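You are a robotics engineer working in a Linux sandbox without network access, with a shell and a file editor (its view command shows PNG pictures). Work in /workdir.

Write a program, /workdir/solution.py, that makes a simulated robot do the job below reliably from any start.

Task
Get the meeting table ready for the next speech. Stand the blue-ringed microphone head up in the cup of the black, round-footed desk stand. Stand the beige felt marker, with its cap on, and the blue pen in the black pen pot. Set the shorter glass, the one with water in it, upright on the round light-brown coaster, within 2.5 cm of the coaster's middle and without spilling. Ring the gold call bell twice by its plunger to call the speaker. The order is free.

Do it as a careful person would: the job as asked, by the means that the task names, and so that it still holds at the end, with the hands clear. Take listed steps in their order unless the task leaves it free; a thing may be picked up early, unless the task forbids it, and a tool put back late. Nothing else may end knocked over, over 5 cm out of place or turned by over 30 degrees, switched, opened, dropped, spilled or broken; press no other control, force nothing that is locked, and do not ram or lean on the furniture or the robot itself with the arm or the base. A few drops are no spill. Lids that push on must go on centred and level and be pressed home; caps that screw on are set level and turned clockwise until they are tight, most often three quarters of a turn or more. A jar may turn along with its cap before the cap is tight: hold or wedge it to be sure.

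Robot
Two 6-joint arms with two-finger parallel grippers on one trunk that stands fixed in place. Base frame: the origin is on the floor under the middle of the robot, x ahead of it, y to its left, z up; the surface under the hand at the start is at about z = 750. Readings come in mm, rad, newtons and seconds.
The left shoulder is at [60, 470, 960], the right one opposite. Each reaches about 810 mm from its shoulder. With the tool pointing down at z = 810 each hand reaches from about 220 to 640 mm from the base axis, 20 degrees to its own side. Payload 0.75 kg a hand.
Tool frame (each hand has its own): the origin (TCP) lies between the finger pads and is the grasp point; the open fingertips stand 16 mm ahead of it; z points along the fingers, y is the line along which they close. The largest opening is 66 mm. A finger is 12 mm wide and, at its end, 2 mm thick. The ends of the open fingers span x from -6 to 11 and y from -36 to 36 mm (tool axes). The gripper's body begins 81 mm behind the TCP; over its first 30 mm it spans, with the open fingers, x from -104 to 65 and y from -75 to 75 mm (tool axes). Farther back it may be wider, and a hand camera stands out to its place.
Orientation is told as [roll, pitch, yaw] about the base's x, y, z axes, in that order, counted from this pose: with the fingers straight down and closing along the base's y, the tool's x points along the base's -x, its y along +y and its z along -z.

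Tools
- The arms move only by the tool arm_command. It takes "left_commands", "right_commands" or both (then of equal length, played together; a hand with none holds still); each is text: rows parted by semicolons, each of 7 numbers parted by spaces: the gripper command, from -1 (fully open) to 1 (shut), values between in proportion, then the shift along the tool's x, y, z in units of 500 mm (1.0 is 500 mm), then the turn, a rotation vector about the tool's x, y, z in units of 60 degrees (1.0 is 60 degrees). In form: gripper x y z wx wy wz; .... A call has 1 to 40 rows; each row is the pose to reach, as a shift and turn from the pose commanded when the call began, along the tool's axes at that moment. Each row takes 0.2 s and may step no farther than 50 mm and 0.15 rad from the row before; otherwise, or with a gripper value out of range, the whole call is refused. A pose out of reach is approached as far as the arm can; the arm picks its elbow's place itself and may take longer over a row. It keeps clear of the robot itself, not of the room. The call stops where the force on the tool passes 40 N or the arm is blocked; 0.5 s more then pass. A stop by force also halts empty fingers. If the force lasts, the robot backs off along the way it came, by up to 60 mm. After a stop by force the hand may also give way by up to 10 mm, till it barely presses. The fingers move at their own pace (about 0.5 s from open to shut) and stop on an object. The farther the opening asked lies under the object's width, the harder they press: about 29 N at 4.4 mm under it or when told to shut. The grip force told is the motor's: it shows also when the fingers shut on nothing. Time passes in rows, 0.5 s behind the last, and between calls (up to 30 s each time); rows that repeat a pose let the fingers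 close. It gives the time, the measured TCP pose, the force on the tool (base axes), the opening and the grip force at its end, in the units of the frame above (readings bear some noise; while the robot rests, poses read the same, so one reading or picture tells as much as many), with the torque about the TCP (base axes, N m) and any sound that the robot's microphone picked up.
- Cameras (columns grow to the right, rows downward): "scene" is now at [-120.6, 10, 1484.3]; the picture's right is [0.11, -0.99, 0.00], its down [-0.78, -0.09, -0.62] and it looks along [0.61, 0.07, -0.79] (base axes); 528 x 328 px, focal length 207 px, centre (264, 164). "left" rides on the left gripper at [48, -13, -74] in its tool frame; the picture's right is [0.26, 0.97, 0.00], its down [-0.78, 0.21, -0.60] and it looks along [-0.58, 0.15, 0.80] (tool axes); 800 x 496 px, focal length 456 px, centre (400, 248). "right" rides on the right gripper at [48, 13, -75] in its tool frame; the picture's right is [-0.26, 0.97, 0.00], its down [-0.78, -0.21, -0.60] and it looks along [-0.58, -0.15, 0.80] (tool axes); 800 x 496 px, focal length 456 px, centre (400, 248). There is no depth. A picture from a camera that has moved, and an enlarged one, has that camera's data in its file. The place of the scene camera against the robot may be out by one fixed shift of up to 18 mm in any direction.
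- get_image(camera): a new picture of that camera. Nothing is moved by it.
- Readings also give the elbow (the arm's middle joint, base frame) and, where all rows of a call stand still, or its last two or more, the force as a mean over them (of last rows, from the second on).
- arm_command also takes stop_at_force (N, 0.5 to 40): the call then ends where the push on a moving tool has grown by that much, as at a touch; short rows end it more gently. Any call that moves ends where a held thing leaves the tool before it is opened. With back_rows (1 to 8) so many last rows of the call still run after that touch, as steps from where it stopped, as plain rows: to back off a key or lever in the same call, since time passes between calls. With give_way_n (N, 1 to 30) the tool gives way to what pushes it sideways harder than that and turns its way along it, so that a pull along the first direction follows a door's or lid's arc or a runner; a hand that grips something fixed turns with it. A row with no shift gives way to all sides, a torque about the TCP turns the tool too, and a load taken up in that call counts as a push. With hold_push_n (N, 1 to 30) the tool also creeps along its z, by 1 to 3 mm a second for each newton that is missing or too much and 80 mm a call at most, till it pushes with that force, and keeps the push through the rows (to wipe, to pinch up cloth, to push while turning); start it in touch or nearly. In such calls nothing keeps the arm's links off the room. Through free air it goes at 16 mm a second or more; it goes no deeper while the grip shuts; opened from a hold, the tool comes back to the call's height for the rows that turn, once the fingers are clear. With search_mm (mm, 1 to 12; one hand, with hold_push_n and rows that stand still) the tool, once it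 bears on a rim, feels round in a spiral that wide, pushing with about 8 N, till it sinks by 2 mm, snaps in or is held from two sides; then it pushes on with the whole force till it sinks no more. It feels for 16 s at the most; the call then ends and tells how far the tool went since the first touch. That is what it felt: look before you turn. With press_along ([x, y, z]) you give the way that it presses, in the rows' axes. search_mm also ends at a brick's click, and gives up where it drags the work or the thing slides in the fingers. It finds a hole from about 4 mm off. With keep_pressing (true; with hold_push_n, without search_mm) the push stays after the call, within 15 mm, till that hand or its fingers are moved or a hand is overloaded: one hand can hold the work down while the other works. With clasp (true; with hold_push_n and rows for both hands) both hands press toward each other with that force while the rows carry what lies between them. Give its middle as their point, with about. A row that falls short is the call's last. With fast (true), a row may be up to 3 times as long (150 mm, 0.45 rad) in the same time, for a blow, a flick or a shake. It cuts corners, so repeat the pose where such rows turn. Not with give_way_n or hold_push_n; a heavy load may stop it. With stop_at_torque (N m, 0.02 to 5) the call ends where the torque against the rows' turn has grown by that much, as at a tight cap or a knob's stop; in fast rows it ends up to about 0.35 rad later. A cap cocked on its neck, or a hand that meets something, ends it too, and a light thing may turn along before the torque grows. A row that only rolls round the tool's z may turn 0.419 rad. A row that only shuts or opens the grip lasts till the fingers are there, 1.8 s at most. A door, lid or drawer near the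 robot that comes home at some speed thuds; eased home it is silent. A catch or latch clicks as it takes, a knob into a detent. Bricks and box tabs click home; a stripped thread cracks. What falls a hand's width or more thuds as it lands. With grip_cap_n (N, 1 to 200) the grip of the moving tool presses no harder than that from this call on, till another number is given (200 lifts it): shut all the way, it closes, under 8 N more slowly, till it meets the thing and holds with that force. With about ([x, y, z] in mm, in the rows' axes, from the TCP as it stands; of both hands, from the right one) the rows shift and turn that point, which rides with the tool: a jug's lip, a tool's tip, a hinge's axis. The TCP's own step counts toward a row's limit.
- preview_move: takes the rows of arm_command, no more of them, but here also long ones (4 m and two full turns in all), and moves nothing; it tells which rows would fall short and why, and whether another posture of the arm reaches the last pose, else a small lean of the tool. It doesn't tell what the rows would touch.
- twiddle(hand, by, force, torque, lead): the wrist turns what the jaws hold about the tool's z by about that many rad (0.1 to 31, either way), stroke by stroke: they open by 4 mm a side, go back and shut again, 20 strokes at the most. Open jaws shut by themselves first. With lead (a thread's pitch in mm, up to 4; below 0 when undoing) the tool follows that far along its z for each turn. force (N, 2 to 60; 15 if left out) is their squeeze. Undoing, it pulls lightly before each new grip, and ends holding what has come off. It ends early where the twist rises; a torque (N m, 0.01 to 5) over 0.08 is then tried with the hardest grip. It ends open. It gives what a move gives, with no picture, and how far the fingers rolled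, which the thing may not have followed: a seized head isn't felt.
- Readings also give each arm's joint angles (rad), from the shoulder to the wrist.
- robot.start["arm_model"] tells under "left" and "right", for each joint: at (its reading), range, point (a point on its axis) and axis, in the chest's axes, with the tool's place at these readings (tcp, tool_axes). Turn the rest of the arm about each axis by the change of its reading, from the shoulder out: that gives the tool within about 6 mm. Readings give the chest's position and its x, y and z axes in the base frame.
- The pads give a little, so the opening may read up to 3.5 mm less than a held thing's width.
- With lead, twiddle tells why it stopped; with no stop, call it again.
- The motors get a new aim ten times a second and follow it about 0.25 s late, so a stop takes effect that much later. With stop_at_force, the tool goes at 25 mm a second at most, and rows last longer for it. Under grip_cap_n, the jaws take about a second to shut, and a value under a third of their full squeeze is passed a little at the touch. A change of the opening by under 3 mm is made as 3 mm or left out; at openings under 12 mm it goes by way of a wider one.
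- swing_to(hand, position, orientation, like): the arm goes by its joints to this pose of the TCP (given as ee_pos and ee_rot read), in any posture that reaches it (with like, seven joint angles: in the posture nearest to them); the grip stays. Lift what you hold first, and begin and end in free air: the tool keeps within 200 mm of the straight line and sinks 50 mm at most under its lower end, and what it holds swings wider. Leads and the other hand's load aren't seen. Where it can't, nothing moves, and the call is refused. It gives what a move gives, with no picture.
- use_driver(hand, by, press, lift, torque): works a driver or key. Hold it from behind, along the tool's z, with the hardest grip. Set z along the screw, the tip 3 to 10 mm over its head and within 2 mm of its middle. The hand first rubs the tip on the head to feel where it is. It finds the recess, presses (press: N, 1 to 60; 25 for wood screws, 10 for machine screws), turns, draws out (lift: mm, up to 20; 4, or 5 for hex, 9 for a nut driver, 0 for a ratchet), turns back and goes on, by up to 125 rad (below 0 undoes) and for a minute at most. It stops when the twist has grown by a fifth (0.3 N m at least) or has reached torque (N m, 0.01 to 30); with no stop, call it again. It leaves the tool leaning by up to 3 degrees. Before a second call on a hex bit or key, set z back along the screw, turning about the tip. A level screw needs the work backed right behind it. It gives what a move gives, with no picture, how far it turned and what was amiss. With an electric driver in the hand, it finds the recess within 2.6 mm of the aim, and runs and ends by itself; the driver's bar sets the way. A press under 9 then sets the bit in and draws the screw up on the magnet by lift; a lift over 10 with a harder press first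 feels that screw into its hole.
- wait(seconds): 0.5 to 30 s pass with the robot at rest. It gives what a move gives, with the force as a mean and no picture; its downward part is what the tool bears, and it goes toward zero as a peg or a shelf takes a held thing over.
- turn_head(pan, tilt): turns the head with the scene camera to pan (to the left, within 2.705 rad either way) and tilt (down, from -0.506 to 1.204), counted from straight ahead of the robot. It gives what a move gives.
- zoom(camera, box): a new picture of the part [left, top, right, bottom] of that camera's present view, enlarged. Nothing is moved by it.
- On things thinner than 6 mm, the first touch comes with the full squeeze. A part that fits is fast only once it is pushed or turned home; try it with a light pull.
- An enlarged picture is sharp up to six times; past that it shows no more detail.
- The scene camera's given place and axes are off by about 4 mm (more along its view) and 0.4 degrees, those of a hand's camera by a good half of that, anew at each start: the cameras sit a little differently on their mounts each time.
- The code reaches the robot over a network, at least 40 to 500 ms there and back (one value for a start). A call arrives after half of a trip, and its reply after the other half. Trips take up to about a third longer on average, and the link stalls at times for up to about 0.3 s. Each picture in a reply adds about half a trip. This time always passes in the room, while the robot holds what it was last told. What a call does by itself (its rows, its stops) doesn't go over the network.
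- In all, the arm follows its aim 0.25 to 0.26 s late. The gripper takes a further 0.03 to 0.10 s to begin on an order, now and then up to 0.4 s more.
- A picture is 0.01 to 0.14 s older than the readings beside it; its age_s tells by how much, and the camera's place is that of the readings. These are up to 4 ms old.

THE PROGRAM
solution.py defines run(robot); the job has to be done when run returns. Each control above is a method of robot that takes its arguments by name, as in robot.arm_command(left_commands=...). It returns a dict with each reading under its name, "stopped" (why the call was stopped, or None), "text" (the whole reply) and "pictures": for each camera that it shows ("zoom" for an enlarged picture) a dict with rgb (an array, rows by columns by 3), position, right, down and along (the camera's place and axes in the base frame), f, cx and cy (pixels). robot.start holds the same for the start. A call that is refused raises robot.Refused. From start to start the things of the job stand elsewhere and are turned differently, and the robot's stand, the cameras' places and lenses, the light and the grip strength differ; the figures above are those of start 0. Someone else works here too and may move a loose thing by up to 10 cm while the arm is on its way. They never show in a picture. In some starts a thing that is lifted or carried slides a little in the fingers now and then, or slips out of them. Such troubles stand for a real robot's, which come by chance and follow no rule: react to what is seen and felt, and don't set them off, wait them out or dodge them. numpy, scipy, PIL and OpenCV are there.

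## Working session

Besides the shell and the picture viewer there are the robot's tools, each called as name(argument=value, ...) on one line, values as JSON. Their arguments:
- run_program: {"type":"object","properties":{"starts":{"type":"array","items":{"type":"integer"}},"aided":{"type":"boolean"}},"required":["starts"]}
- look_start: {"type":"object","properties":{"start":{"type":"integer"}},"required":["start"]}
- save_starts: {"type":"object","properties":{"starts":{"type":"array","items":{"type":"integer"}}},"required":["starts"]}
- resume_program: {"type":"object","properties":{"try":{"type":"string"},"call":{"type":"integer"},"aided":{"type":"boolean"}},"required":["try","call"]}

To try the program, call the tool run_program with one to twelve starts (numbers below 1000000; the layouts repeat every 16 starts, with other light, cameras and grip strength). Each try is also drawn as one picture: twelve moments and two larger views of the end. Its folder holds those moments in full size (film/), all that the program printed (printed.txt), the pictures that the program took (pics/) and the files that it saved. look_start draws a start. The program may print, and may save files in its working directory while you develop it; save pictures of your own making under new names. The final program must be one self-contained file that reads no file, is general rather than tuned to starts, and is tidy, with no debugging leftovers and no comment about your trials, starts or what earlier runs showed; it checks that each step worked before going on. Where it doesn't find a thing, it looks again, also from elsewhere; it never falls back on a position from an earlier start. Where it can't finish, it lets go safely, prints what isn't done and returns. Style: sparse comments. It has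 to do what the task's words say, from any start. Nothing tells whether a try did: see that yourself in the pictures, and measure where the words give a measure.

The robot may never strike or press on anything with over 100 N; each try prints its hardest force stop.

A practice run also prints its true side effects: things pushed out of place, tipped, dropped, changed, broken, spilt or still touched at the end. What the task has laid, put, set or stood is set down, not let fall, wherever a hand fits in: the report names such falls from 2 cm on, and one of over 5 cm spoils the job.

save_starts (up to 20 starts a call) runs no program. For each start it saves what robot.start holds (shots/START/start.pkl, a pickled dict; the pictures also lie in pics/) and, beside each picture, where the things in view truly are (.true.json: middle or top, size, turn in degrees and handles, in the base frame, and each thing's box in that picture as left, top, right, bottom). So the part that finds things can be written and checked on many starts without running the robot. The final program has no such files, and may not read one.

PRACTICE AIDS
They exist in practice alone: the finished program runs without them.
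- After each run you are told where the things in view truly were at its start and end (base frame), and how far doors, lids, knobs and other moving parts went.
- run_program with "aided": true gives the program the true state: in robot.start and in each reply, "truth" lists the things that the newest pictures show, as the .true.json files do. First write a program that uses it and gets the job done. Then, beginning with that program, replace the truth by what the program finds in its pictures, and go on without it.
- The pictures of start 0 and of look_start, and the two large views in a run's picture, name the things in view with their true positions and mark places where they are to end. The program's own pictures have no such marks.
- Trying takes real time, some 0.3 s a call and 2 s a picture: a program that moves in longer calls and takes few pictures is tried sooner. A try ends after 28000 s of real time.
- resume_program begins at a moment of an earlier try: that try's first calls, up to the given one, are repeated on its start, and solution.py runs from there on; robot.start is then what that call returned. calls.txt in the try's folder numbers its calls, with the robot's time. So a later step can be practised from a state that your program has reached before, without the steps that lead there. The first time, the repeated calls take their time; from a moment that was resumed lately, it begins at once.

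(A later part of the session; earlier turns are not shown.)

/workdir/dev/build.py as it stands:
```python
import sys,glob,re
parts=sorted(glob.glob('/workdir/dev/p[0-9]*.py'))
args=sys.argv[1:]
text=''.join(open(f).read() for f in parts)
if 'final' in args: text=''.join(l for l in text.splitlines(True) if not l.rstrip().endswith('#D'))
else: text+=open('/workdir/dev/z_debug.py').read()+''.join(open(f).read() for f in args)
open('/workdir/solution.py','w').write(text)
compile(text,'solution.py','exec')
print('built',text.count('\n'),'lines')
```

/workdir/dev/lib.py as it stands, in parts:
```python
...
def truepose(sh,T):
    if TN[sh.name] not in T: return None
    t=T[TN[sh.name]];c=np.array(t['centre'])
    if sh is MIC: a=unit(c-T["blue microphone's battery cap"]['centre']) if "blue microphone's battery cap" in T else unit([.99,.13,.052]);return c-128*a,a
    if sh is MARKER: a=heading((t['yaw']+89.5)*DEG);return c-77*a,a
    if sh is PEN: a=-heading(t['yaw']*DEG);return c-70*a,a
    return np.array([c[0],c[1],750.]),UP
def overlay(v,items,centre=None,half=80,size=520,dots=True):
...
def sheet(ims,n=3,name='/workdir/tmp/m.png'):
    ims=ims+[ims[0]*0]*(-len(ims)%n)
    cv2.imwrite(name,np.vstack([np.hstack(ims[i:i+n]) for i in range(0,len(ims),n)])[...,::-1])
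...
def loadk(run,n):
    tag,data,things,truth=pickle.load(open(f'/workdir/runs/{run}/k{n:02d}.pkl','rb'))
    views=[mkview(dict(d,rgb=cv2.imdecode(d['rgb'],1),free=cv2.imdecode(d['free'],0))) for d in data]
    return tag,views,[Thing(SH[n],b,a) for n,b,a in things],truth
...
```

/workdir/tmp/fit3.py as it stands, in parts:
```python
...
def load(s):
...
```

resume_program(try="006_start7", call=74)

```text
start 7: the program ran to its end; ended at 89 s after 5 calls; force stops 0; side effects: bell plunger is still touched; picture: runs/010_start7/film.png
truly, at the start (base frame, mm): blue-ringed microphone middle [349.0, -296.0, 770.0], turned 91.0 degrees; cup of the desk stand top [550.0, -280.0, 770.0], turned 0.0 degrees; felt marker middle [511.0, 143.0, 758.0], turned -79.0 degrees; pen pot top [530.0, 20.0, 754.0], turned 0.0 degrees; pen middle [501.0, -143.0, 755.0], turned -10.0 degrees; water glass middle [340.0, -173.0, 810.0], turned 51.0 degrees; coaster middle [386.0, -18.0, 753.0], turned 170.0 degrees; bell plunger middle [650.0, -150.0, 809.0], slid to -0.0 (shut 0.0, open 6.0); mobile phone middle [355.0, 158.0, 755.0], turned 3.0 degrees; phone stopwatch key middle [416.0, 161.0, 761.0], slid to -0.0 (shut 0.0, open 1.0); marker cap middle [454.0, 133.0, 760.0], turned -79.0 degrees; pen pot middle [530.0, 20.0, 799.0], turned 0.0 degrees; blue microphone's battery cap middle [240.0, -310.0, 764.0], turned 91.0 degrees; microphone desk stand middle [550.0, -280.0, 797.0], turned 0.0 degrees; wooden gavel middle [646.0, 80.0, 786.0], turned 0.0 degrees; call bell middle [650.0, -150.0, 773.0], turned 0.0 degrees
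truly, at the end (base frame, mm): blue-ringed microphone middle [349.0, -296.0, 770.0], turned 91.0 degrees; cup of the desk stand top [550.0, -280.0, 770.0], turned 0.0 degrees; felt marker middle [511.0, 143.0, 758.0], turned -79.0 degrees; pen pot top [530.0, 20.0, 754.0], turned 0.0 degrees; pen middle [501.0, -143.0, 755.0], turned -10.0 degrees; water glass middle [340.0, -173.0, 810.0], turned 51.0 degrees; coaster middle [386.0, -18.0, 753.0], turned 170.0 degrees; bell plunger middle [650.0, -150.0, 807.0], slid to 2.2 (shut 0.0, open 6.0); call bell middle [650.0, -150.0, 773.0], turned 0.0 degrees; microphone desk stand middle [550.0, -280.0, 797.0], turned 0.0 degrees; timing report middle [820.0, -215.0, 750.0], its own corners [[920.0, -296.0, 750.0], [930.0, -149.0, 750.0], [720.0, -134.0, 750.0], [710.0, -281.0, 750.0]], 100% lying open; pen pot middle [530.0, 20.0, 799.0], turned 0.0 degrees; wooden gavel middle [646.0, 80.0, 786.0], turned 0.0 degrees; sound block middle [720.0, 78.0, 764.0], turned 0.0 degrees; sugar sachet middle [930.0, -80.0, 752.0], turned 0.0 degrees; marker cap middle [454.0, 133.0, 760.0], turned -79.0 degrees
truly, parts that move: bell plunger slides from 0 (shut) to 6 (open) mm: -0 at the start, -0 to 2.4 on the way, 2.2 at the end; phone stopwatch key slides from 0 (shut) to 1 (open) mm: -0 at the start, -0 to -0 on the way, -0 at the end
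[] [-1.2 -0.8 43.1]
[] [ 2.8  1.4 -9.2]
['heard: click'] [-4.1 -2.3 40.8]
[] [ 0.3  0.3 -9.1]
['heard: click'] [-5.  -2.1 -9.3]
```

```bash
cd /workdir; sed -i 's/for ds,fast in .*/for ds,fast in (([30,60,90],False),([-135,-135,0,0,0,0],True),([0,0],False),([-140,-140,0,0,0,0],True),([0,0],False)):/' solution.py; tail -5 solution.py
```

```text
    R=a.pose.R;p0=a.pose.p
    def rows(ds): return ';'.join('1 %f %f %f 0 0 0'%tuple(R.T@np.array([0,0,d])/500) for d in ds)
    for ds,fast in (([30,60,90],False),([-135,-135,0,0,0,0],True),([0,0],False),([-140,-140,0,0,0,0],True),([0,0],False)):
        r=robot.arm_command(right_commands=rows(ds),fast=fast);a.take(r)
        print([l[:100] for l in r['text'].split('\n') if 'heard' in l or 'stop' in l],a.pose.p-p0)
```

resume_program(try="006_start7", call=74)

```text
start 7: the program ran to its end; ended at 89 s after 5 calls; force stops 0; side effects: none; picture: runs/011_start7/film.png
truly, at the start (base frame, mm): blue-ringed microphone middle [349.0, -296.0, 770.0], turned 91.0 degrees; cup of the desk stand top [550.0, -280.0, 770.0], turned 0.0 degrees; felt marker middle [511.0, 143.0, 758.0], turned -79.0 degrees; pen pot top [530.0, 20.0, 754.0], turned 0.0 degrees; pen middle [501.0, -143.0, 755.0], turned -10.0 degrees; water glass middle [340.0, -173.0, 810.0], turned 51.0 degrees; coaster middle [386.0, -18.0, 753.0], turned 170.0 degrees; bell plunger middle [650.0, -150.0, 809.0], slid to -0.0 (shut 0.0, open 6.0); mobile phone middle [355.0, 158.0, 755.0], turned 3.0 degrees; phone stopwatch key middle [416.0, 161.0, 761.0], slid to -0.0 (shut 0.0, open 1.0); marker cap middle [454.0, 133.0, 760.0], turned -79.0 degrees; pen pot middle [530.0, 20.0, 799.0], turned 0.0 degrees; blue microphone's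 battery cap middle [240.0, -310.0, 764.0], turned 91.0 degrees; microphone desk stand middle [550.0, -280.0, 797.0], turned 0.0 degrees; wooden gavel middle [646.0, 80.0, 786.0], turned 0.0 degrees; call bell middle [650.0, -150.0, 773.0], turned 0.0 degrees
truly, at the end (base frame, mm): blue-ringed microphone middle [349.0, -296.0, 770.0], turned 91.0 degrees; cup of the desk stand top [550.0, -280.0, 770.0], turned 0.0 degrees; felt marker middle [511.0, 143.0, 758.0], turned -79.0 degrees; pen pot top [530.0, 20.0, 754.0], turned 0.0 degrees; pen middle [501.0, -143.0, 755.0], turned -10.0 degrees; water glass middle [340.0, -173.0, 810.0], turned 51.0 degrees; coaster middle [386.0, -18.0, 753.0], turned 170.0 degrees; call bell middle [652.0, -149.0, 773.0], turned 0.0 degrees; microphone desk stand middle [550.0, -280.0, 797.0], turned 0.0 degrees; pen pot middle [530.0, 20.0, 799.0], turned 0.0 degrees; timing report middle [820.0, -215.0, 750.0], its own corners [[920.0, -296.0, 750.0], [930.0, -149.0, 750.0], [720.0, -134.0, 750.0], [710.0, -281.0, 750.0]], 100% lying open; wooden gavel middle [646.0, 80.0, 786.0], turned 0.0 degrees; sound block middle [720.0, 78.0, 764.0], turned 0.0 degrees; sugar sachet middle [930.0, -80.0, 752.0], turned 0.0 degrees; marker cap middle [454.0, 133.0, 760.0], turned -79.0 degrees; evaluation form middle [880.0, -440.0, 750.0], its own corners [[802.0, -338.0, 750.0], [810.0, -548.0, 750.0], [958.0, -542.0, 751.0], [950.0, -332.0, 751.0]], 100% lying open
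truly, parts that move: bell plunger slides from 0 (shut) to 6 (open) mm: -0 at the start, -0 to -0 on the way, -0 at the end; phone stopwatch key slides from 0 (shut) to 1 (open) mm: -0 at the start, -0 to -0 on the way, -0 at the end
[] [-1.5 -1.1 72.5]
['heard: click'] [-1.  -0.9 72. ]
[] [ 0.1 -1.7 73.6]
['heard: click'] [-3.8 -3.5 79.8]
[] [-4.  -3.1 80.5]
```

```bash
cd /workdir; python dev/build.py
```

```text
built 1622 lines
```

run_program(starts=[0,2,7,13], aided=true)

```text
start 0: the program ran to its end; ended at 478 s after 308 calls; force stops 0; side effects: none; picture: runs/012_start0/film.png
truly, at the start (base frame, mm): blue-ringed microphone middle [349.0, -246.0, 770.0], turned 91.0 degrees; cup of the desk stand top [550.0, -230.0, 770.0], turned 0.0 degrees; felt marker middle [511.0, 193.0, 758.0], turned -79.0 degrees; pen pot top [530.0, 70.0, 754.0], turned 0.0 degrees; pen middle [490.0, -121.0, 755.0], turned 177.0 degrees; water glass middle [348.0, -73.0, 810.0], turned 121.0 degrees; coaster middle [392.0, 102.0, 753.0], turned 3.0 degrees; bell plunger middle [650.0, -100.0, 809.0], slid to -0.0 (shut 0.0, open 6.0); blue microphone switch middle [347.0, -257.0, 789.0], slid to -0.0 (shut 0.0, open 10.0); blue microphone's battery cap middle [240.0, -260.0, 764.0], turned 91.0 degrees; mobile phone middle [355.0, 208.0, 755.0], turned 3.0 degrees; microphone desk stand middle [550.0, -230.0, 797.0], turned 0.0 degrees; phone stopwatch key middle [416.0, 211.0, 761.0], slid to -0.0 (shut 0.0, open 1.0); marker cap middle [454.0, 183.0, 760.0], turned -79.0 degrees; pen pot middle [530.0, 70.0, 799.0], turned 0.0 degrees; call bell middle [650.0, -100.0, 773.0], turned 0.0 degrees
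truly, at the end (base frame, mm): blue-ringed microphone middle [552.0, -228.0, 898.0], turned 7.0 degrees; cup of the desk stand top [550.0, -230.0, 770.0], turned 0.0 degrees; felt marker middle [544.0, 68.0, 816.0], turned 167.0 degrees; water glass middle [396.0, 102.0, 816.0], turned 122.0 degrees; coaster middle [392.0, 101.0, 753.0], turned 3.0 degrees; blue microphone switch middle [530.0, -231.0, 896.0], slid to -0.0 (shut 0.0, open 10.0); mobile phone middle [355.0, 208.0, 755.0], turned 3.0 degrees; blue microphone's battery cap middle [552.0, -229.0, 788.0], turned 7.0 degrees; agenda middle [420.0, -750.0, 750.0], its own corners [[322.0, -833.0, 751.0], [531.0, -815.0, 750.0], [518.0, -667.0, 750.0], [309.0, -685.0, 750.0]], 100% lying open; microphone desk stand middle [550.0, -230.0, 797.0], turned 0.0 degrees
truly, parts that move: bell plunger slides from 0 (shut) to 6 (open) mm: -0 at the start, -0 to -0 on the way, -0 at the end; blue microphone switch slides from 0 (shut) to 10 (open) mm: -0 at the start, -0 to -0 on the way, -0 at the end; phone stopwatch key slides from 0 (shut) to 1 (open) mm: -0 at the start, -0 to -0 on the way, -0 at the end
marker: the marker cannot be reached
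The table is ready.

start 2: the program ran to its end; ended at 1373 s after 965 calls; force stops 0; side effects: none; picture: runs/012_start2/film.png
truly, at the start (base frame, mm): blue-ringed microphone middle [349.0, -246.0, 770.0], turned 91.0 degrees; cup of the desk stand top [550.0, -230.0, 770.0], turned 0.0 degrees; felt marker middle [511.0, 193.0, 758.0], turned -79.0 degrees; pen middle [555.0, -66.0, 755.0], turned -89.0 degrees; water glass middle [351.0, -24.0, 810.0], turned 23.0 degrees; coaster middle [321.0, 105.0, 753.0], turned -178.0 degrees; bell plunger middle [650.0, -100.0, 809.0], slid to -0.0 (shut 0.0, open 6.0); blue microphone switch middle [347.0, -257.0, 789.0], slid to -0.0 (shut 0.0, open 10.0); pen pot middle [440.0, 78.0, 799.0], turned -97.0 degrees; blue microphone's battery cap middle [240.0, -260.0, 764.0], turned 91.0 degrees; microphone desk stand middle [550.0, -230.0, 797.0], turned 0.0 degrees; mobile phone middle [355.0, 208.0, 755.0], turned 3.0 degrees; phone stopwatch key middle [416.0, 211.0, 761.0], slid to -0.0 (shut 0.0, open 1.0); marker cap middle [454.0, 183.0, 760.0], turned -79.0 degrees; call bell middle [650.0, -100.0, 773.0], turned 0.0 degrees
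truly, at the end (base frame, mm): blue-ringed microphone middle [550.0, -228.0, 898.0], turned 31.0 degrees; cup of the desk stand top [550.0, -230.0, 770.0], turned 0.0 degrees; felt marker middle [452.0, 62.0, 829.0], turned 149.0 degrees; pen middle [578.0, -20.0, 754.0], turned -85.0 degrees; water glass middle [314.0, 96.0, 816.0], turned 66.0 degrees; coaster middle [321.0, 105.0, 753.0], turned -178.0 degrees; blue microphone switch middle [532.0, -239.0, 896.0], slid to -0.0 (shut 0.0, open 10.0); mobile phone middle [355.0, 208.0, 755.0], turned 3.0 degrees; blue microphone's battery cap middle [550.0, -228.0, 788.0], turned 31.0 degrees; agenda middle [420.0, -750.0, 750.0], its own corners [[322.0, -833.0, 751.0], [531.0, -815.0, 750.0], [518.0, -667.0, 750.0], [309.0, -685.0, 750.0]], 100% lying open
truly, parts that move: bell plunger slides from 0 (shut) to 6 (open) mm: -0 at the start, -0 to 5.2 on the way, -0 at the end; blue microphone switch slides from 0 (shut) to 10 (open) mm: -0 at the start, -0 to -0 on the way, -0 at the end; phone stopwatch key slides from 0 (shut) to 1 (open) mm: -0 at the start, -0 to -0 on the way, -0 at the end; speech length dial turns from 0 (shut) to 180 (open) degrees: 0 at the start, 0 to 0 on the way, 0 at the end
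pen: the pen is not in the right hand
pen: the right arm was stopped in row 11 (right hand): the held thing left the tool; the commanded pose is now the measured one
microphone: the microphone did not go in
microphone: the microphone did not go in
microphone: the microphone did not go in
microphone: the microphone did not go in
microphone: the microphone did not go in
microphone: the microphone did not go in
microphone: the microphone did not go in
microphone: the microphone did not go in
pen: the pen is not in the right hand
pen: the pen is not where it was
microphone: the microphone did not go in
microphone: the microphone did not go in
microphone: the microphone did not go in
microphone: the microphone did not go in
pen: the right arm was stopped in row 7 (right hand): the held thing left the tool; the commanded pose is now the measured one
pen: the pen is not in the right hand
Not done: pen

start 7: the program ran to its end; ended at 453 s after 308 calls; force stops 0; side effects: none; picture: runs/012_start7/film.png
truly, at the start (base frame, mm): blue-ringed microphone middle [349.0, -296.0, 770.0], turned 91.0 degrees; cup of the desk stand top [550.0, -280.0, 770.0], turned 0.0 degrees; felt marker middle [511.0, 143.0, 758.0], turned -79.0 degrees; pen pot top [530.0, 20.0, 754.0], turned 0.0 degrees; pen middle [501.0, -143.0, 755.0], turned -10.0 degrees; water glass middle [340.0, -173.0, 810.0], turned 51.0 degrees; coaster middle [386.0, -18.0, 753.0], turned 170.0 degrees; bell plunger middle [650.0, -150.0, 809.0], slid to -0.0 (shut 0.0, open 6.0); mobile phone middle [355.0, 158.0, 755.0], turned 3.0 degrees; phone stopwatch key middle [416.0, 161.0, 761.0], slid to -0.0 (shut 0.0, open 1.0); marker cap middle [454.0, 133.0, 760.0], turned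 -79.0 degrees; pen pot middle [530.0, 20.0, 799.0], turned 0.0 degrees; blue microphone's battery cap middle [240.0, -310.0, 764.0], turned 91.0 degrees; microphone desk stand middle [550.0, -280.0, 797.0], turned 0.0 degrees; wooden gavel middle [646.0, 80.0, 786.0], turned 0.0 degrees; call bell middle [650.0, -150.0, 773.0], turned 0.0 degrees
truly, at the end (base frame, mm): blue-ringed microphone middle [552.0, -278.0, 898.0], turned 31.0 degrees; cup of the desk stand top [550.0, -280.0, 770.0], turned 0.0 degrees; felt marker middle [531.0, 31.0, 816.0], turned 78.0 degrees; pen middle [531.0, -5.0, 824.0], turned 94.0 degrees; water glass middle [385.0, -15.0, 816.0], turned 52.0 degrees; coaster middle [386.0, -18.0, 753.0], turned 170.0 degrees; blue microphone switch middle [533.0, -290.0, 896.0], slid to -0.0 (shut 0.0, open 10.0); mobile phone middle [355.0, 158.0, 755.0], turned 3.0 degrees; blue microphone's battery cap middle [552.0, -278.0, 788.0], turned 31.0 degrees; microphone desk stand middle [550.0, -280.0, 798.0], turned 0.0 degrees
truly, parts that move: bell plunger slides from 0 (shut) to 6 (open) mm: -0 at the start, -0 to 6 on the way, -0 at the end; phone stopwatch key slides from 0 (shut) to 1 (open) mm: -0 at the start, -0 to -0 on the way, -0 at the end; blue microphone switch slides from 0 (shut) to 10 (open) mm: -0 at the start, -0 to -0 on the way, -0 at the end; speech length dial turns from 0 (shut) to 180 (open) degrees: 0 at the start, 0 to 0 on the way, 0 at the end
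The table is ready.

start 13: the program ran to its end; ended at 1509 s after 812 calls; force stops 0; side effects: none; picture: runs/012_start13/film.png
truly, at the start (base frame, mm): blue-ringed microphone middle [349.0, -246.0, 770.0], turned 91.0 degrees; cup of the desk stand top [550.0, -230.0, 770.0], turned 0.0 degrees; felt marker middle [511.0, 193.0, 758.0], turned -79.0 degrees; pen pot top [530.0, 70.0, 754.0], turned 0.0 degrees; pen middle [508.0, -10.0, 755.0], turned -3.0 degrees; water glass middle [422.0, -150.0, 810.0], turned -1.0 degrees; coaster middle [361.0, 16.0, 753.0], turned -172.0 degrees; bell plunger middle [650.0, -100.0, 809.0], slid to -0.0 (shut 0.0, open 6.0); blue microphone switch middle [347.0, -257.0, 789.0], slid to -0.0 (shut 0.0, open 10.0); pen pot middle [530.0, 70.0, 799.0], turned 0.0 degrees; mobile phone middle [355.0, 208.0, 755.0], turned 3.0 degrees; marker cap middle [454.0, 183.0, 760.0], turned -79.0 degrees; phone stopwatch key middle [416.0, 211.0, 761.0], slid to -0.0 (shut 0.0, open 1.0); blue microphone's battery cap middle [240.0, -260.0, 764.0], turned 91.0 degrees; microphone desk stand middle [550.0, -230.0, 797.0], turned 0.0 degrees; call bell middle [650.0, -100.0, 773.0], turned 0.0 degrees
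truly, at the end (base frame, mm): blue-ringed microphone middle [550.0, -229.0, 898.0], turned 107.0 degrees; cup of the desk stand top [550.0, -230.0, 770.0], turned 0.0 degrees; felt marker middle [545.0, 67.0, 817.0], turned 168.0 degrees; pen pot top [530.0, 70.0, 754.0], turned 0.0 degrees; pen middle [509.0, -8.0, 756.0], turned -4.0 degrees; water glass middle [364.0, 14.0, 816.0], turned -1.0 degrees; coaster middle [361.0, 16.0, 753.0], turned -172.0 degrees; mobile phone middle [355.0, 208.0, 755.0], turned 3.0 degrees; agenda middle [420.0, -750.0, 750.0], its own corners [[322.0, -833.0, 751.0], [531.0, -815.0, 750.0], [518.0, -667.0, 750.0], [309.0, -685.0, 750.0]], 100% lying open; blue microphone's battery cap middle [550.0, -229.0, 788.0], turned 107.0 degrees
truly, parts that move: bell plunger slides from 0 (shut) to 6 (open) mm: -0 at the start, -0 to 6 on the way, -0 at the end; blue microphone switch slides from 0 (shut) to 10 (open) mm: -0 at the start, -0 to -0 on the way, -0 at the end; phone stopwatch key slides from 0 (shut) to 1 (open) mm: -0 at the start, -0 to -0 on the way, -0 at the end; speech length dial turns from 0 (shut) to 180 (open) degrees: 0 at the start, 0 to 0 on the way, 0 at the end
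pen: the pen is not in the right hand
pen: the pen is not in the right hand
microphone: the microphone did not go in
microphone: the microphone did not go in
microphone: the microphone did not go in
microphone: the microphone did not go in
microphone: the microphone did not go in
microphone: the microphone did not go in
microphone: the microphone did not go in
microphone: the microphone did not go in
pen: the pen is not in the right hand
pen: the pen is not in the right hand
pen: the pen is not in the right hand
pen: the pen is not in the right hand
Not done: pen
```

```bash
cd /workdir; grep -v -E 'locate|kept' runs/012_start13/out.txt | cut -c1-170 | sed -n '30,135p'
```

```text
 563 c166  300s held water glass moved [-4.8  1.1  2.5] 2.084027131362162 scores 0.38 0.26 0.49
 563 c166  300s confirm coaster [-0.  0.  0.] 0.01 0.0 (array([-48.7,  -1.8,   0. ]), 0.12)
 574 c168  309s lower 8 [ 0.2 -0.7 -0.2] 58.8
 577 c169  311s lower 5 [ 0.2 -0.   0. ] 58.8
 582 c170  313s lower 2 [0.5 0.6 1.4] 58.8
 586 c171  314s lower -1 [0.9 0.7 4.2] 58.8
 630 c186  329s plan pen right 7.95 [  41.   54.   62.   28.   49. -147.] [ 0.   0.4 -0.9]
 655 c192  351s confirm pen [ 0.1 -0.   0. ] 0.34 1.16 (array([ 0.1, -0. ,  0. ]), 0.34)
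 667 c195  357s confirm pen [ 0.1 -0.2  0. ] 0.2 0.84 (array([-151. ,   -0.9,    0. ]), 0.25)
 687 c201  374s at grip [-0.1 -0.4 -0.8]
 690 c202  375s gripped 2.1 [-0.1  0.2  1.6]
 693 c203  377s SETBACK the pen is not in the right hand
 730 c216  387s plan pen right 8.78 [  41.   54.   62.   27.   49. -145.] [ 0.   0.4 -0.9]
 756 c222  409s confirm pen [ 0.7 -0.1  0. ] 0.29 1.16 (array([ 0.8, -0.2,  0. ]), 0.29)
 768 c225  416s confirm pen [-0.6 -0.1  0. ] 0.18 0.9 (array([-136.9,    2.3,    0. ]), 0.24)
 784 c230  430s at grip [-0.1 -0.1 -0.7]
 787 c231  432s gripped 2.3 [1.1 0.3 1.5]
 790 c232  434s SETBACK the pen is not in the right hand
 825 c245  444s plan microphone right 0.38 [ 33.  27. 112.   3.  39.  29.] [ 0.1  0.  -1. ]
 848 c251  462s confirm microphone [-0.7 -0.1  0. ] 0.35 1.33 (array([-0.8, -0.1,  0. ]), 0.35)
 860 c255  469s confirm microphone [0.5 0.2 0. ] 0.34 1.1 (array([0.7, 0.2, 0. ]), 0.34)
 871 c258  481s at grip [ 0.2 -0.2  0.2]
 875 c259  483s gripped 35.1 [-0.   0.4  0.1]
 891 c261  490s route 0 0.3 [ 43.  28. 124.  54. -69. -21.] [ 549.9 -226.3  930.7] [ 1.  0. -0.]
 934 c274  506s held microphone moved [-0.1 -3.7 -0. ] 1.0620380055683831 scores 0.35 0.27 0.85
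 935 c274  506s confirm desk stand [-1.9  0.2  0. ] 0.51 1.07 (array([-2.1,  0.2,  0. ]), 0.51)
 955 c279  515s held microphone moved [ 0.5 -0.2 -0.8] 0.4970324188716333 scores 0.34 0.32 0.89
 957 c279  515s confirm desk stand [-0.3  0.   0. ] 0.52 0.97 (array([-0.3,  0. ,  0. ]), 0.52)
 979 c282  528s lower 72 [ 0.7 -0.1  1.7] 35.1
 984 c283  530s lower 66 [0.2 0.2 7.1] 35.1
 984 c283  530s SETBACK the microphone did not go in
1032 c296  538s route 0 0.3 [ 44.  28. 124.  56. -70. -21.] [ 547.4 -223.9  931.7] [ 1. -0.  0.]
1079 c305  561s held microphone moved [0.4 1.  2. ] 0.09777628593424274 scores 0.34 0.26 0.83
1080 c305  561s confirm desk stand [-0.3 -0.   0. ] 0.52 1.11 (array([-0.4, -0. ,  0. ]), 0.52)
1132 c315  580s held microphone moved [-1.3 -1.9 -1.5] 0.7107548658069334 scores 0.33 0.24 0.85
1133 c315  580s confirm desk stand [-0.2 -0.1  0. ] 0.51 1.01 (array([-0.2, -0.1,  0. ]), 0.51)
1163 c319  594s lower 72 [1.2 1.6 1. ] 35.1
1168 c320  597s lower 66 [1.2 1.3 7.3] 35.1
1168 c320  597s SETBACK the microphone did not go in
1214 c333  605s route 0 0.3 [ 44.  28. 124.  57. -71. -21.] [ 547.1 -224.8  931.2] [ 1. -0.  0.]
1266 c342  627s held microphone moved [-2.1 -0.3  0.1] 0.7644622631679115 scores 0.33 0.23 0.82
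1267 c342  627s confirm desk stand [-0.3 -0.1  0. ] 0.53 1.07 (array([-0.3, -0.1,  0. ]), 0.53)
1292 c347  635s held microphone moved [-0.3 -0.9 -0.8] 0.3057203032697947 scores 0.34 0.32 0.84
1294 c347  635s confirm desk stand [ 0.  -0.1  0. ] 0.52 0.99 (array([ 0. , -0.1,  0. ]), 0.52)
1311 c349  646s lower 72 [-0.2  0.4  1.1] 35.1
1315 c350  648s lower 66 [0.2 0.8 5.9] 35.1
1315 c350  648s SETBACK the microphone did not go in
1359 c363  656s route 0 0.3 [ 44.  29. 123.  57. -71. -21.] [ 547.7 -224.3  932. ] [ 1. -0.  0.]
1411 c372  679s held microphone moved [-0.7 -1.7  0.1] 0.23819516912763558 scores 0.33 0.28 0.86
1412 c372  679s confirm desk stand [-0.4 -0.1  0. ] 0.53 1.03 (array([-0.4, -0.1,  0. ]), 0.53)
1465 c383  700s held microphone moved [-0.1  0.1 -0.3] 0.24762079414928861 scores 0.34 0.3 0.87
1466 c383  700s confirm desk stand [-0.4  0.1  0. ] 0.51 0.97 (array([-0.5,  0.1,  0. ]), 0.51)
1483 c385  711s lower 72 [ 0.9  0.2 -0.3] 35.1
1487 c386  713s lower 66 [ 0.2 -0.2  5.9] 35.1
1487 c386  713s SETBACK the microphone did not go in
1578 c405  747s lower 60 [ 0.3 -1.1  0.3] 35.1
1585 c406  750s lower 30 [ 0.1 -0.1 -0.6] 35.1
1591 c407  752s lower 12 [-1.   0.5  0. ] 35.1
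1596 c408  755s lower 6 [-1.3 -1.8 -1.1] 35.1
1600 c409  757s lower 2 [-0.7 -0.7 -0.8] 35.1
1605 c410  758s lower -2 [-0.2 -1.   0.7] 35.1
1609 c411  760s lower -6 [1.  0.2 4.5] 35.1
1652 c426  774s plan microphone right 0.38 [ 33.  27. 111.   3.  40.  31.] [ 0.1  0.  -1. ]
1675 c432  791s confirm microphone [-0.4  0.1  0. ] 0.34 1.34 (array([-0.5,  0.1,  0. ]), 0.34)
1690 c436  799s confirm microphone [0.9 0.2 0. ] 0.33 1.1 (array([1.2, 0.2, 0. ]), 0.33)
1701 c439  810s at grip [ 0.4 -0.1  0. ]
1704 c440  812s gripped 35.9 [-0.7  0.5 -0. ]
1720 c442  819s route 0 0.3 [ 43.  27. 125.  54. -70. -21.] [ 547.5 -225.7  930.2] [ 1.  0. -0.]
1771 c455  835s held microphone moved [ 2.1 -4.7 -0.9] 1.088770531283573 scores 0.34 0.19 0.84
1773 c455  835s confirm desk stand [-0.6  0.   0. ] 0.51 1.14 (array([-0.7,  0. ,  0. ]), 0.51)
1801 c461  845s held microphone moved [ 0.4 -2.  -0.5] 0.4539778242718283 scores 0.34 0.32 0.9
1802 c461  845s confirm desk stand [-0.1  0.1  0. ] 0.51 1.04 (array([-0.1,  0.1,  0. ]), 0.51)
1819 c463  856s lower 72 [-0.6 -1.   0.4] 35.6
1824 c464  858s lower 66 [ 0.8 -0.5  5.9] 35.6
1824 c464  858s SETBACK the microphone did not go in
1870 c477  866s route 0 0.3 [ 45.  27. 123.  58. -70. -22.] [ 545.3 -222.9  931.7] [ 1. -0. -0.]
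1920 c486  888s held microphone moved [-3.2 -1.5 -0. ] 1.044649883133928 scores 0.32 0.2 0.85
1921 c486  888s confirm desk stand [-0.6 -0.2  0. ] 0.5 1.09 (array([-0.6, -0.2,  0. ]), 0.51)
1947 c491  897s held microphone moved [ 0.1  1.4 -0.3] 0.2715689180356435 scores 0.35 0.31 0.87
1948 c491  897s confirm desk stand [ 0.1 -0.   0. ] 0.5 0.98 (array([ 0.1, -0. ,  0. ]), 0.5)
1997 c499  920s lower 72 [ 1.2 -1.5 -0.4] 35.6
2002 c500  922s lower 66 [0.6 0.3 5.7] 35.6
2002 c500  922s SETBACK the microphone did not go in
2048 c513  930s route 0 0.3 [ 45.  28. 123.  57. -71. -21.] [ 545.9 -223.   932.1] [ 1. -0.  0.]
2098 c521  952s held microphone moved [0.4 0.5 1.3] 0.4321310183791542 scores 0.33 0.26 0.85
2099 c521  952s confirm desk stand [-0.3 -0.1  0. ] 0.51 1.06 (array([-0.4, -0.1,  0. ]), 0.51)
2130 c527  963s held microphone moved [-0.9 -0.8 -1.5] 0.3186934106382526 scores 0.32 0.25 0.89
2132 c527  963s confirm desk stand [-0.2 -0.   0. ] 0.5 0.97 (array([-0.2, -0. ,  0. ]), 0.5)
2160 c531  978s lower 72 [-0.7 -1.  -0.9] 35.6
2165 c532  980s lower 66 [ 0.6 -1.9  5.5] 35.6
2165 c532  980s SETBACK the microphone did not go in
2211 c545  988s route 0 0.3 [ 45.  28. 123.  57. -71. -21.] [ 545.8 -222.2  932.2] [ 1. -0.  0.]
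2263 c554 1010s held microphone moved [-2.6 -0.6  0.6] 1.005033920868989 scores 0.32 0.19 0.85
2264 c554 1010s confirm desk stand [-0.3 -0.   0. ] 0.51 1.05 (array([-0.3, -0. ,  0. ]), 0.51)
2305 c562 1024s held microphone moved [ 0.1  0.2 -0.4] 0.22380018960806025 scores 0.32 0.31 0.86
2307 c562 1024s confirm desk stand [-0.2  0.   0. ] 0.5 0.95 (array([-0.2,  0. ,  0. ]), 0.5)
2355 c570 1048s lower 72 [ 0.5 -1.4  0.1] 35.4
2360 c571 1050s lower 66 [-0.1 -2.6  5.2] 35.4
2360 c571 1050s SETBACK the microphone did not go in
2451 c590 1083s lower 60 [ 0.2 -0.4 -1.6] 35.4
2458 c591 1086s lower 30 [-0.5 -0.9 -0.8] 35.4
2463 c592 1088s lower 12 [-0.4 -0.4 -0.6] 35.4
2468 c593 1090s lower 6 [-1.  -0.7 -0.6] 35.4
2473 c594 1092s lower 2 [-0.1 -0.  -0.1] 35.4
2477 c595 1094s lower -2 [-0.4 -0.4  0.7] 35.4
2482 c596 1096s lower -6 [1.1 0.3 4.4] 35.4
```

```bash
cd /workdir; cat > dev/t_mic.py <<'EOF'
exec(open('dev/lib.py').read())
for run in sys.argv[1:]:
    n=len(glob.glob(f'runs/{run}/k*.pkl'))
    for k in range(1,n):
        tag,data,things,T=pickle.load(open(f'runs/{run}/k{k:02d}.pkl','rb'))
        if tag!='held microphone': continue
        st=pickle.load(open(f'runs/{run}/k{k+1:02d}.pkl','rb'))[2][0][1]
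        _,b,a=things[0];tb,ta=truepose(MIC,T);ts=truepose(STAND,T)[0]
        cap=np.array(T["blue microphone's battery cap"]['centre'])
        print(run,k,'est',b+18*a-st,'true',cap-ts,'err',b+18*a-st-(cap-ts),'axis',np.degrees(a[:2]),np.degrees(ta[:2]),'stand err',(st-ts)[:2],'cam',data[1]['p'].round() if len(data)>2 else None)
EOF
python dev/t_mic.py 012_start0 012_start7 012_start2 012_start13 | cut -c5-220
```

```text
start0 23 est [ -0.21  -2.46 135.62] true [  0.  -2. 138.] err [-0.21 -0.46 -2.38] axis [0.22 0.79] [0.   1.03] stand err [-2.89  4.37] cam [558.  31. 974.]
start0 25 est [ -0.04  -1.01 128.14] true [  0.   0. 130.] err [-0.04 -1.01 -1.86] axis [-0.1   0.41] [0. 0.] stand err [-2.92  4.33] cam [558.  31. 975.]
start7 22 est [  0.89  -3.31 138.45] true [  1.  -3. 139.] err [-0.11 -0.31 -0.55] axis [-1.17  0.52] [-1.55  0.52] stand err [-5.08 -5.91] cam [ 564.   77. 1028.]
start7 24 est [ -0.26  -0.51 126.63] true [  0.   0. 127.] err [-0.26 -0.51 -0.37] axis [ 0.5  -0.18] [0. 0.] stand err [-5.13 -5.86] cam [ 563.   77. 1029.]
start2 23 est [ -1.69  -5.11 136.31] true [ -1.  -1. 138.] err [-0.69 -4.11 -1.69] axis [0.29 1.4 ] [-0.52  0.  ] stand err [-4.02  0.27] cam [ 560.   78. 1002.]
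start2 25 est [ -0.49  -1.22 126.61] true [  0.   4. 129.] err [-0.49 -5.22 -2.39] axis [-0.18  0.05] [-0.52 -1.55] stand err [-4.11  0.22] cam [ 559.   78. 1003.]
start2 28 est [ -2.62  -1.38 139.72] true [ -2.   5. 142.] err [-0.62 -6.38 -2.28] axis [0.82 0.37] [ 0.52 -1.55] stand err [-4.02  0.26] cam [ 560.   78. 1001.]
start2 30 est [ -0.67  -1.15 127.13] true [  0.   5. 130.] err [-0.67 -6.15 -2.87] axis [0.66 0.17] [ 0.   -1.56] stand err [-4.18  0.12] cam [ 560.   78. 1003.]
start2 33 est [ -0.71   1.54 139.22] true [  0.   8. 141.] err [-0.71 -6.46 -1.78] axis [0.58 0.25] [ 0.   -2.06] stand err [-4.1   0.16] cam [ 560.   78. 1001.]
start2 35 est [ -0.47   1.3  127.45] true [  0.   6. 129.] err [-0.47 -4.7  -1.55] axis [ 0.11 -0.55] [-0.52 -2.58] stand err [-4.02  0.06] cam [ 560.   78. 1001.]
start2 38 est [ -3.19  -0.91 137.26] true [ -3.   5. 139.] err [-0.19 -5.91 -1.74] axis [1.44 0.36] [ 1.03 -2.06] stand err [-3.97  0.09] cam [ 559.   77. 1002.]
start2 40 est [  0.43  -0.51 126.26] true [  1.   6. 129.] err [-0.57 -6.51 -2.74] axis [-1.55 -0.09] [-2.08 -2.08] stand err [-4.01  0.04] cam [ 559.   78. 1002.]
start2 46 est [ -0.88  -5.37 138.35] true [  0.  -1. 140.] err [-0.88 -4.37 -1.65] axis [0.17 1.55] [-0.52  0.  ] stand err [-4.3   0.16] cam [ 560.   78. 1001.]
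start2 48 est [ -0.62   0.45 126.33] true [  0.   6. 129.] err [-0.62 -5.55 -2.67] axis [0.5  0.32] [ 0.   -1.04] stand err [-4.24  0.09] cam [ 560.   78. 1002.]
start2 51 est [ -1.5   -0.17 137.73] true [ -1.   5. 140.] err [-0.5  -5.17 -2.27] axis [0.88 0.65] [ 0.52 -1.04] stand err [-4.12  0.13] cam [556.  24. 975.]
start2 53 est [  0.15   1.34 127.34] true [  1.   5. 129.] err [-0.85 -3.66 -1.66] axis [ 0.22 -0.16] [-0.52 -1.56] stand err [-4.52  0.01] cam [556.  24. 977.]
start2 56 est [ -1.84  -1.86 138.71] true [ -1.   4. 141.] err [-0.84 -5.86 -2.29] axis [0.82 0.43] [ 0.   -1.56] stand err [-4.4   0.17] cam [556.  23. 975.]
start2 58 est [ -0.59  -0.29 127.21] true [  0.   4. 129.] err [-0.59 -4.29 -1.79] axis [-0.  -0.2] [-0.52 -1.56] stand err [-4.31  0.13] cam [556.  24. 975.]
start2 61 est [ -1.33  -0.17 139.21] true [ -1.   5. 141.] err [-0.33 -5.17 -1.79] axis [0.54 0.1 ] [ 0.   -2.08] stand err [-4.42  0.16] cam [556.  24. 975.]
start2 63 est [  0.62  -0.03 128.12] true [  1.   5. 130.] err [-0.38 -5.03 -1.88] axis [-0.28  0.05] [-0.52 -1.56] stand err [-4.34  0.09] cam [556.  24. 975.]
start2 75 est [  1.3   -6.   139.27] true [  2.  -2. 141.] err [-0.7  -4.   -1.73] axis [-0.08  1.63] [-0.52  0.  ] stand err [-4.39  0.76] cam [ 559.   78. 1002.]
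start2 77 est [ -0.65  -1.45 126.71] true [  0.   4. 129.] err [-0.65 -5.45 -2.29] axis [ 0.36 -0.06] [ 0.   -1.55] stand err [-4.47  0.9 ] cam [ 559.   79. 1002.]
start2 80 est [ -1.69   0.26 138.82] true [ -1.   6. 141.] err [-0.69 -5.74 -2.18] axis [1.34 0.57] [ 1.04 -1.56] stand err [-4.57  0.62] cam [556.  24. 976.]
start2 82 est [ -0.39   1.58 127.15] true [  0.   6. 130.] err [-0.39 -4.42 -2.85] axis [-0.17 -0.82] [-0.52 -2.08] stand err [-4.84  0.53] cam [556.  25. 977.]
start2 85 est [ -1.18  -1.61 138.6 ] true [ -1.   4. 141.] err [-0.18 -5.61 -2.4 ] axis [0.49 0.88] [ 0.   -1.56] stand err [-4.49  0.68] cam [556.  24. 975.]
start2 87 est [  0.8    1.02 128.49] true [  1.   5. 130.] err [-0.2  -3.98 -1.51] axis [ 0.29 -0.02] [ 0.   -1.55] stand err [-4.88  0.54] cam [556.  24. 977.]
start2 90 est [  1.13   1.03 140.48] true [  2.   5. 142.] err [-0.87 -3.97 -1.52] axis [ 0.32 -0.46] [-0.52 -2.06] stand err [-4.66  0.76] cam [556.  24. 975.]
start2 92 est [ -1.07  -0.05 127.79] true [  0.   5. 130.] err [-1.07 -5.05 -2.21] axis [0.04 0.12] [-0.52 -1.56] stand err [-4.7  0.5] cam [556.  24. 976.]
start2 98 est [  0.69  -7.48 139.66] true [  1.  -3. 142.] err [-0.31 -4.48 -2.34] axis [-1.2   1.93] [-1.56  0.  ] stand err [-4.65  0.85] cam [556.  25. 976.]
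start2 100 est [  0.43  -0.01 128.08] true [  1.   4. 130.] err [-0.57 -4.01 -1.92] axis [-0.27 -0.32] [-0.52 -1.55] stand err [-4.67  0.84] cam [556.  25. 977.]
start13 23 est [  0.31  -5.58 132.28] true [  1.  -2. 134.] err [-0.69 -3.58 -1.72] axis [0.98 1.32] [0. 0.] stand err [-1.78  3.84] cam [565.  30. 977.]
start13 25 est [  0.2   -0.32 126.49] true [  0.   4. 129.] err [ 0.2  -4.32 -2.51] axis [-0.35 -0.04] [-0.52 -1.56] stand err [-2.1   3.86] cam [565.  30. 977.]
start13 28 est [ -0.9    0.04 141.23] true [ -1.   4. 144.] err [ 0.1  -3.96 -2.77] axis [0.01 0.09] [ 0.   -1.04] stand err [-2.02  3.96] cam [563.  30. 977.]
start13 30 est [ -0.56  -1.16 127.24] true [  0.   3. 129.] err [-0.56 -4.16 -1.76] axis [0.69 0.73] [ 0.   -1.03] stand err [-2.21  3.87] cam [563.  31. 978.]
start13 33 est [ -0.97  -0.3  137.22] true [ -1.   3. 140.] err [ 0.03 -3.3  -2.78] axis [0.77 0.08] [ 0.52 -1.04] stand err [-2.11  4.01] cam [564.  31. 976.]
start13 35 est [  0.44  -1.13 126.97] true [  0.   4. 129.] err [ 0.44 -5.13 -2.03] axis [-0.15  0.32] [-0.52 -1.55] stand err [-2.1   3.93] cam [564.  31. 976.]
start13 38 est [ -0.36  -0.52 137.39] true [  0.   5. 140.] err [-0.36 -5.52 -2.61] axis [-0.01 -0.09] [-0.52 -1.55] stand err [-2.27  3.91] cam [564.  31. 979.]
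start13 40 est [  0.76   1.27 129.28] true [  1.   7. 132.] err [-0.24 -5.73 -2.72] axis [-0.1   0.01] [-0.52 -1.55] stand err [-2.67  4.01] cam [564.  32. 979.]
start13 46 est [  3.33  -3.6  136.9 ] true [  3.   1. 139.] err [ 0.33 -4.6  -2.1 ] axis [-0.31  0.92] [-0.52 -0.52] stand err [-3.1   4.26] cam [562.  31. 975.]
start13 48 est [ -0.2   -1.36 126.79] true [  0.   4. 130.] err [-0.2  -5.36 -3.21] axis [-0.04  0.43] [-0.52 -1.03] stand err [-3.16  4.33] cam [562.  31. 974.]
start13 51 est [ -1.65  -0.82 138.2 ] true [ -1.   6. 142.] err [-0.65 -6.82 -3.8 ] axis [0.92 0.11] [ 0.52 -2.08] stand err [-3.62  4.36] cam [562.  31. 977.]
start13 53 est [ -0.19   0.44 127.49] true [  0.   6. 131.] err [-0.19 -5.56 -3.51] axis [-0.03 -0.34] [-0.52 -2.08] stand err [-3.52  4.34] cam [562.  32. 976.]
start13 56 est [  0.45   0.38 138.87] true [  0.   5. 142.] err [ 0.45 -4.62 -3.13] axis [ 0.17 -0.34] [ 0.   -1.56] stand err [-3.65  4.41] cam [562.  31. 978.]
start13 58 est [ -0.6   -0.68 127.06] true [ -1.   5. 131.] err [ 0.4  -5.68 -3.94] axis [0.1  0.09] [ 0.   -1.56] stand err [-3.84  4.36] cam [562.  31. 979.]
start13 61 est [ -2.36  -0.37 137.87] true [ -2.   6. 142.] err [-0.36 -6.37 -4.13] axis [1.03 0.19] [ 0.52 -1.56] stand err [-3.74  4.49] cam [562.  31. 977.]
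start13 63 est [  0.    -0.53 127.67] true [  0.   6. 132.] err [ 0.   -6.53 -4.33] axis [0.19 0.25] [ 0.   -1.56] stand err [-3.91  4.5 ] cam [561.  32. 977.]
start13 75 est [  1.66  -0.64 140.81] true [  1.  -1. 143.] err [ 0.66  0.36 -2.19] axis [ 0.   -0.61] [0. 0.] stand err [-4.27  4.87] cam [562.  31. 976.]
start13 77 est [  0.31   0.35 127.58] true [  0.   0. 129.] err [ 0.31  0.35 -1.42] axis [-0.43 -0.18] [-0.52  0.  ] stand err [-4.24  4.87] cam [561.  32. 976.]
```

```bash
cd /workdir; python -c "
exec(open('dev/lib.py').read())
ims=[]
for run,k in (('012_start13',25),('012_start0',25)):
    tag,views,things,T=loadk(run,k)
    st=loadk(run,k+1)[2]
    for v in views:
        ims.append(overlay(v,[(t.shape,t.base,t.axis) for t in things+st],half=135,size=600,centre=things[0].at(90)))
sheet(ims,3)"
```

```text
(no output)
```

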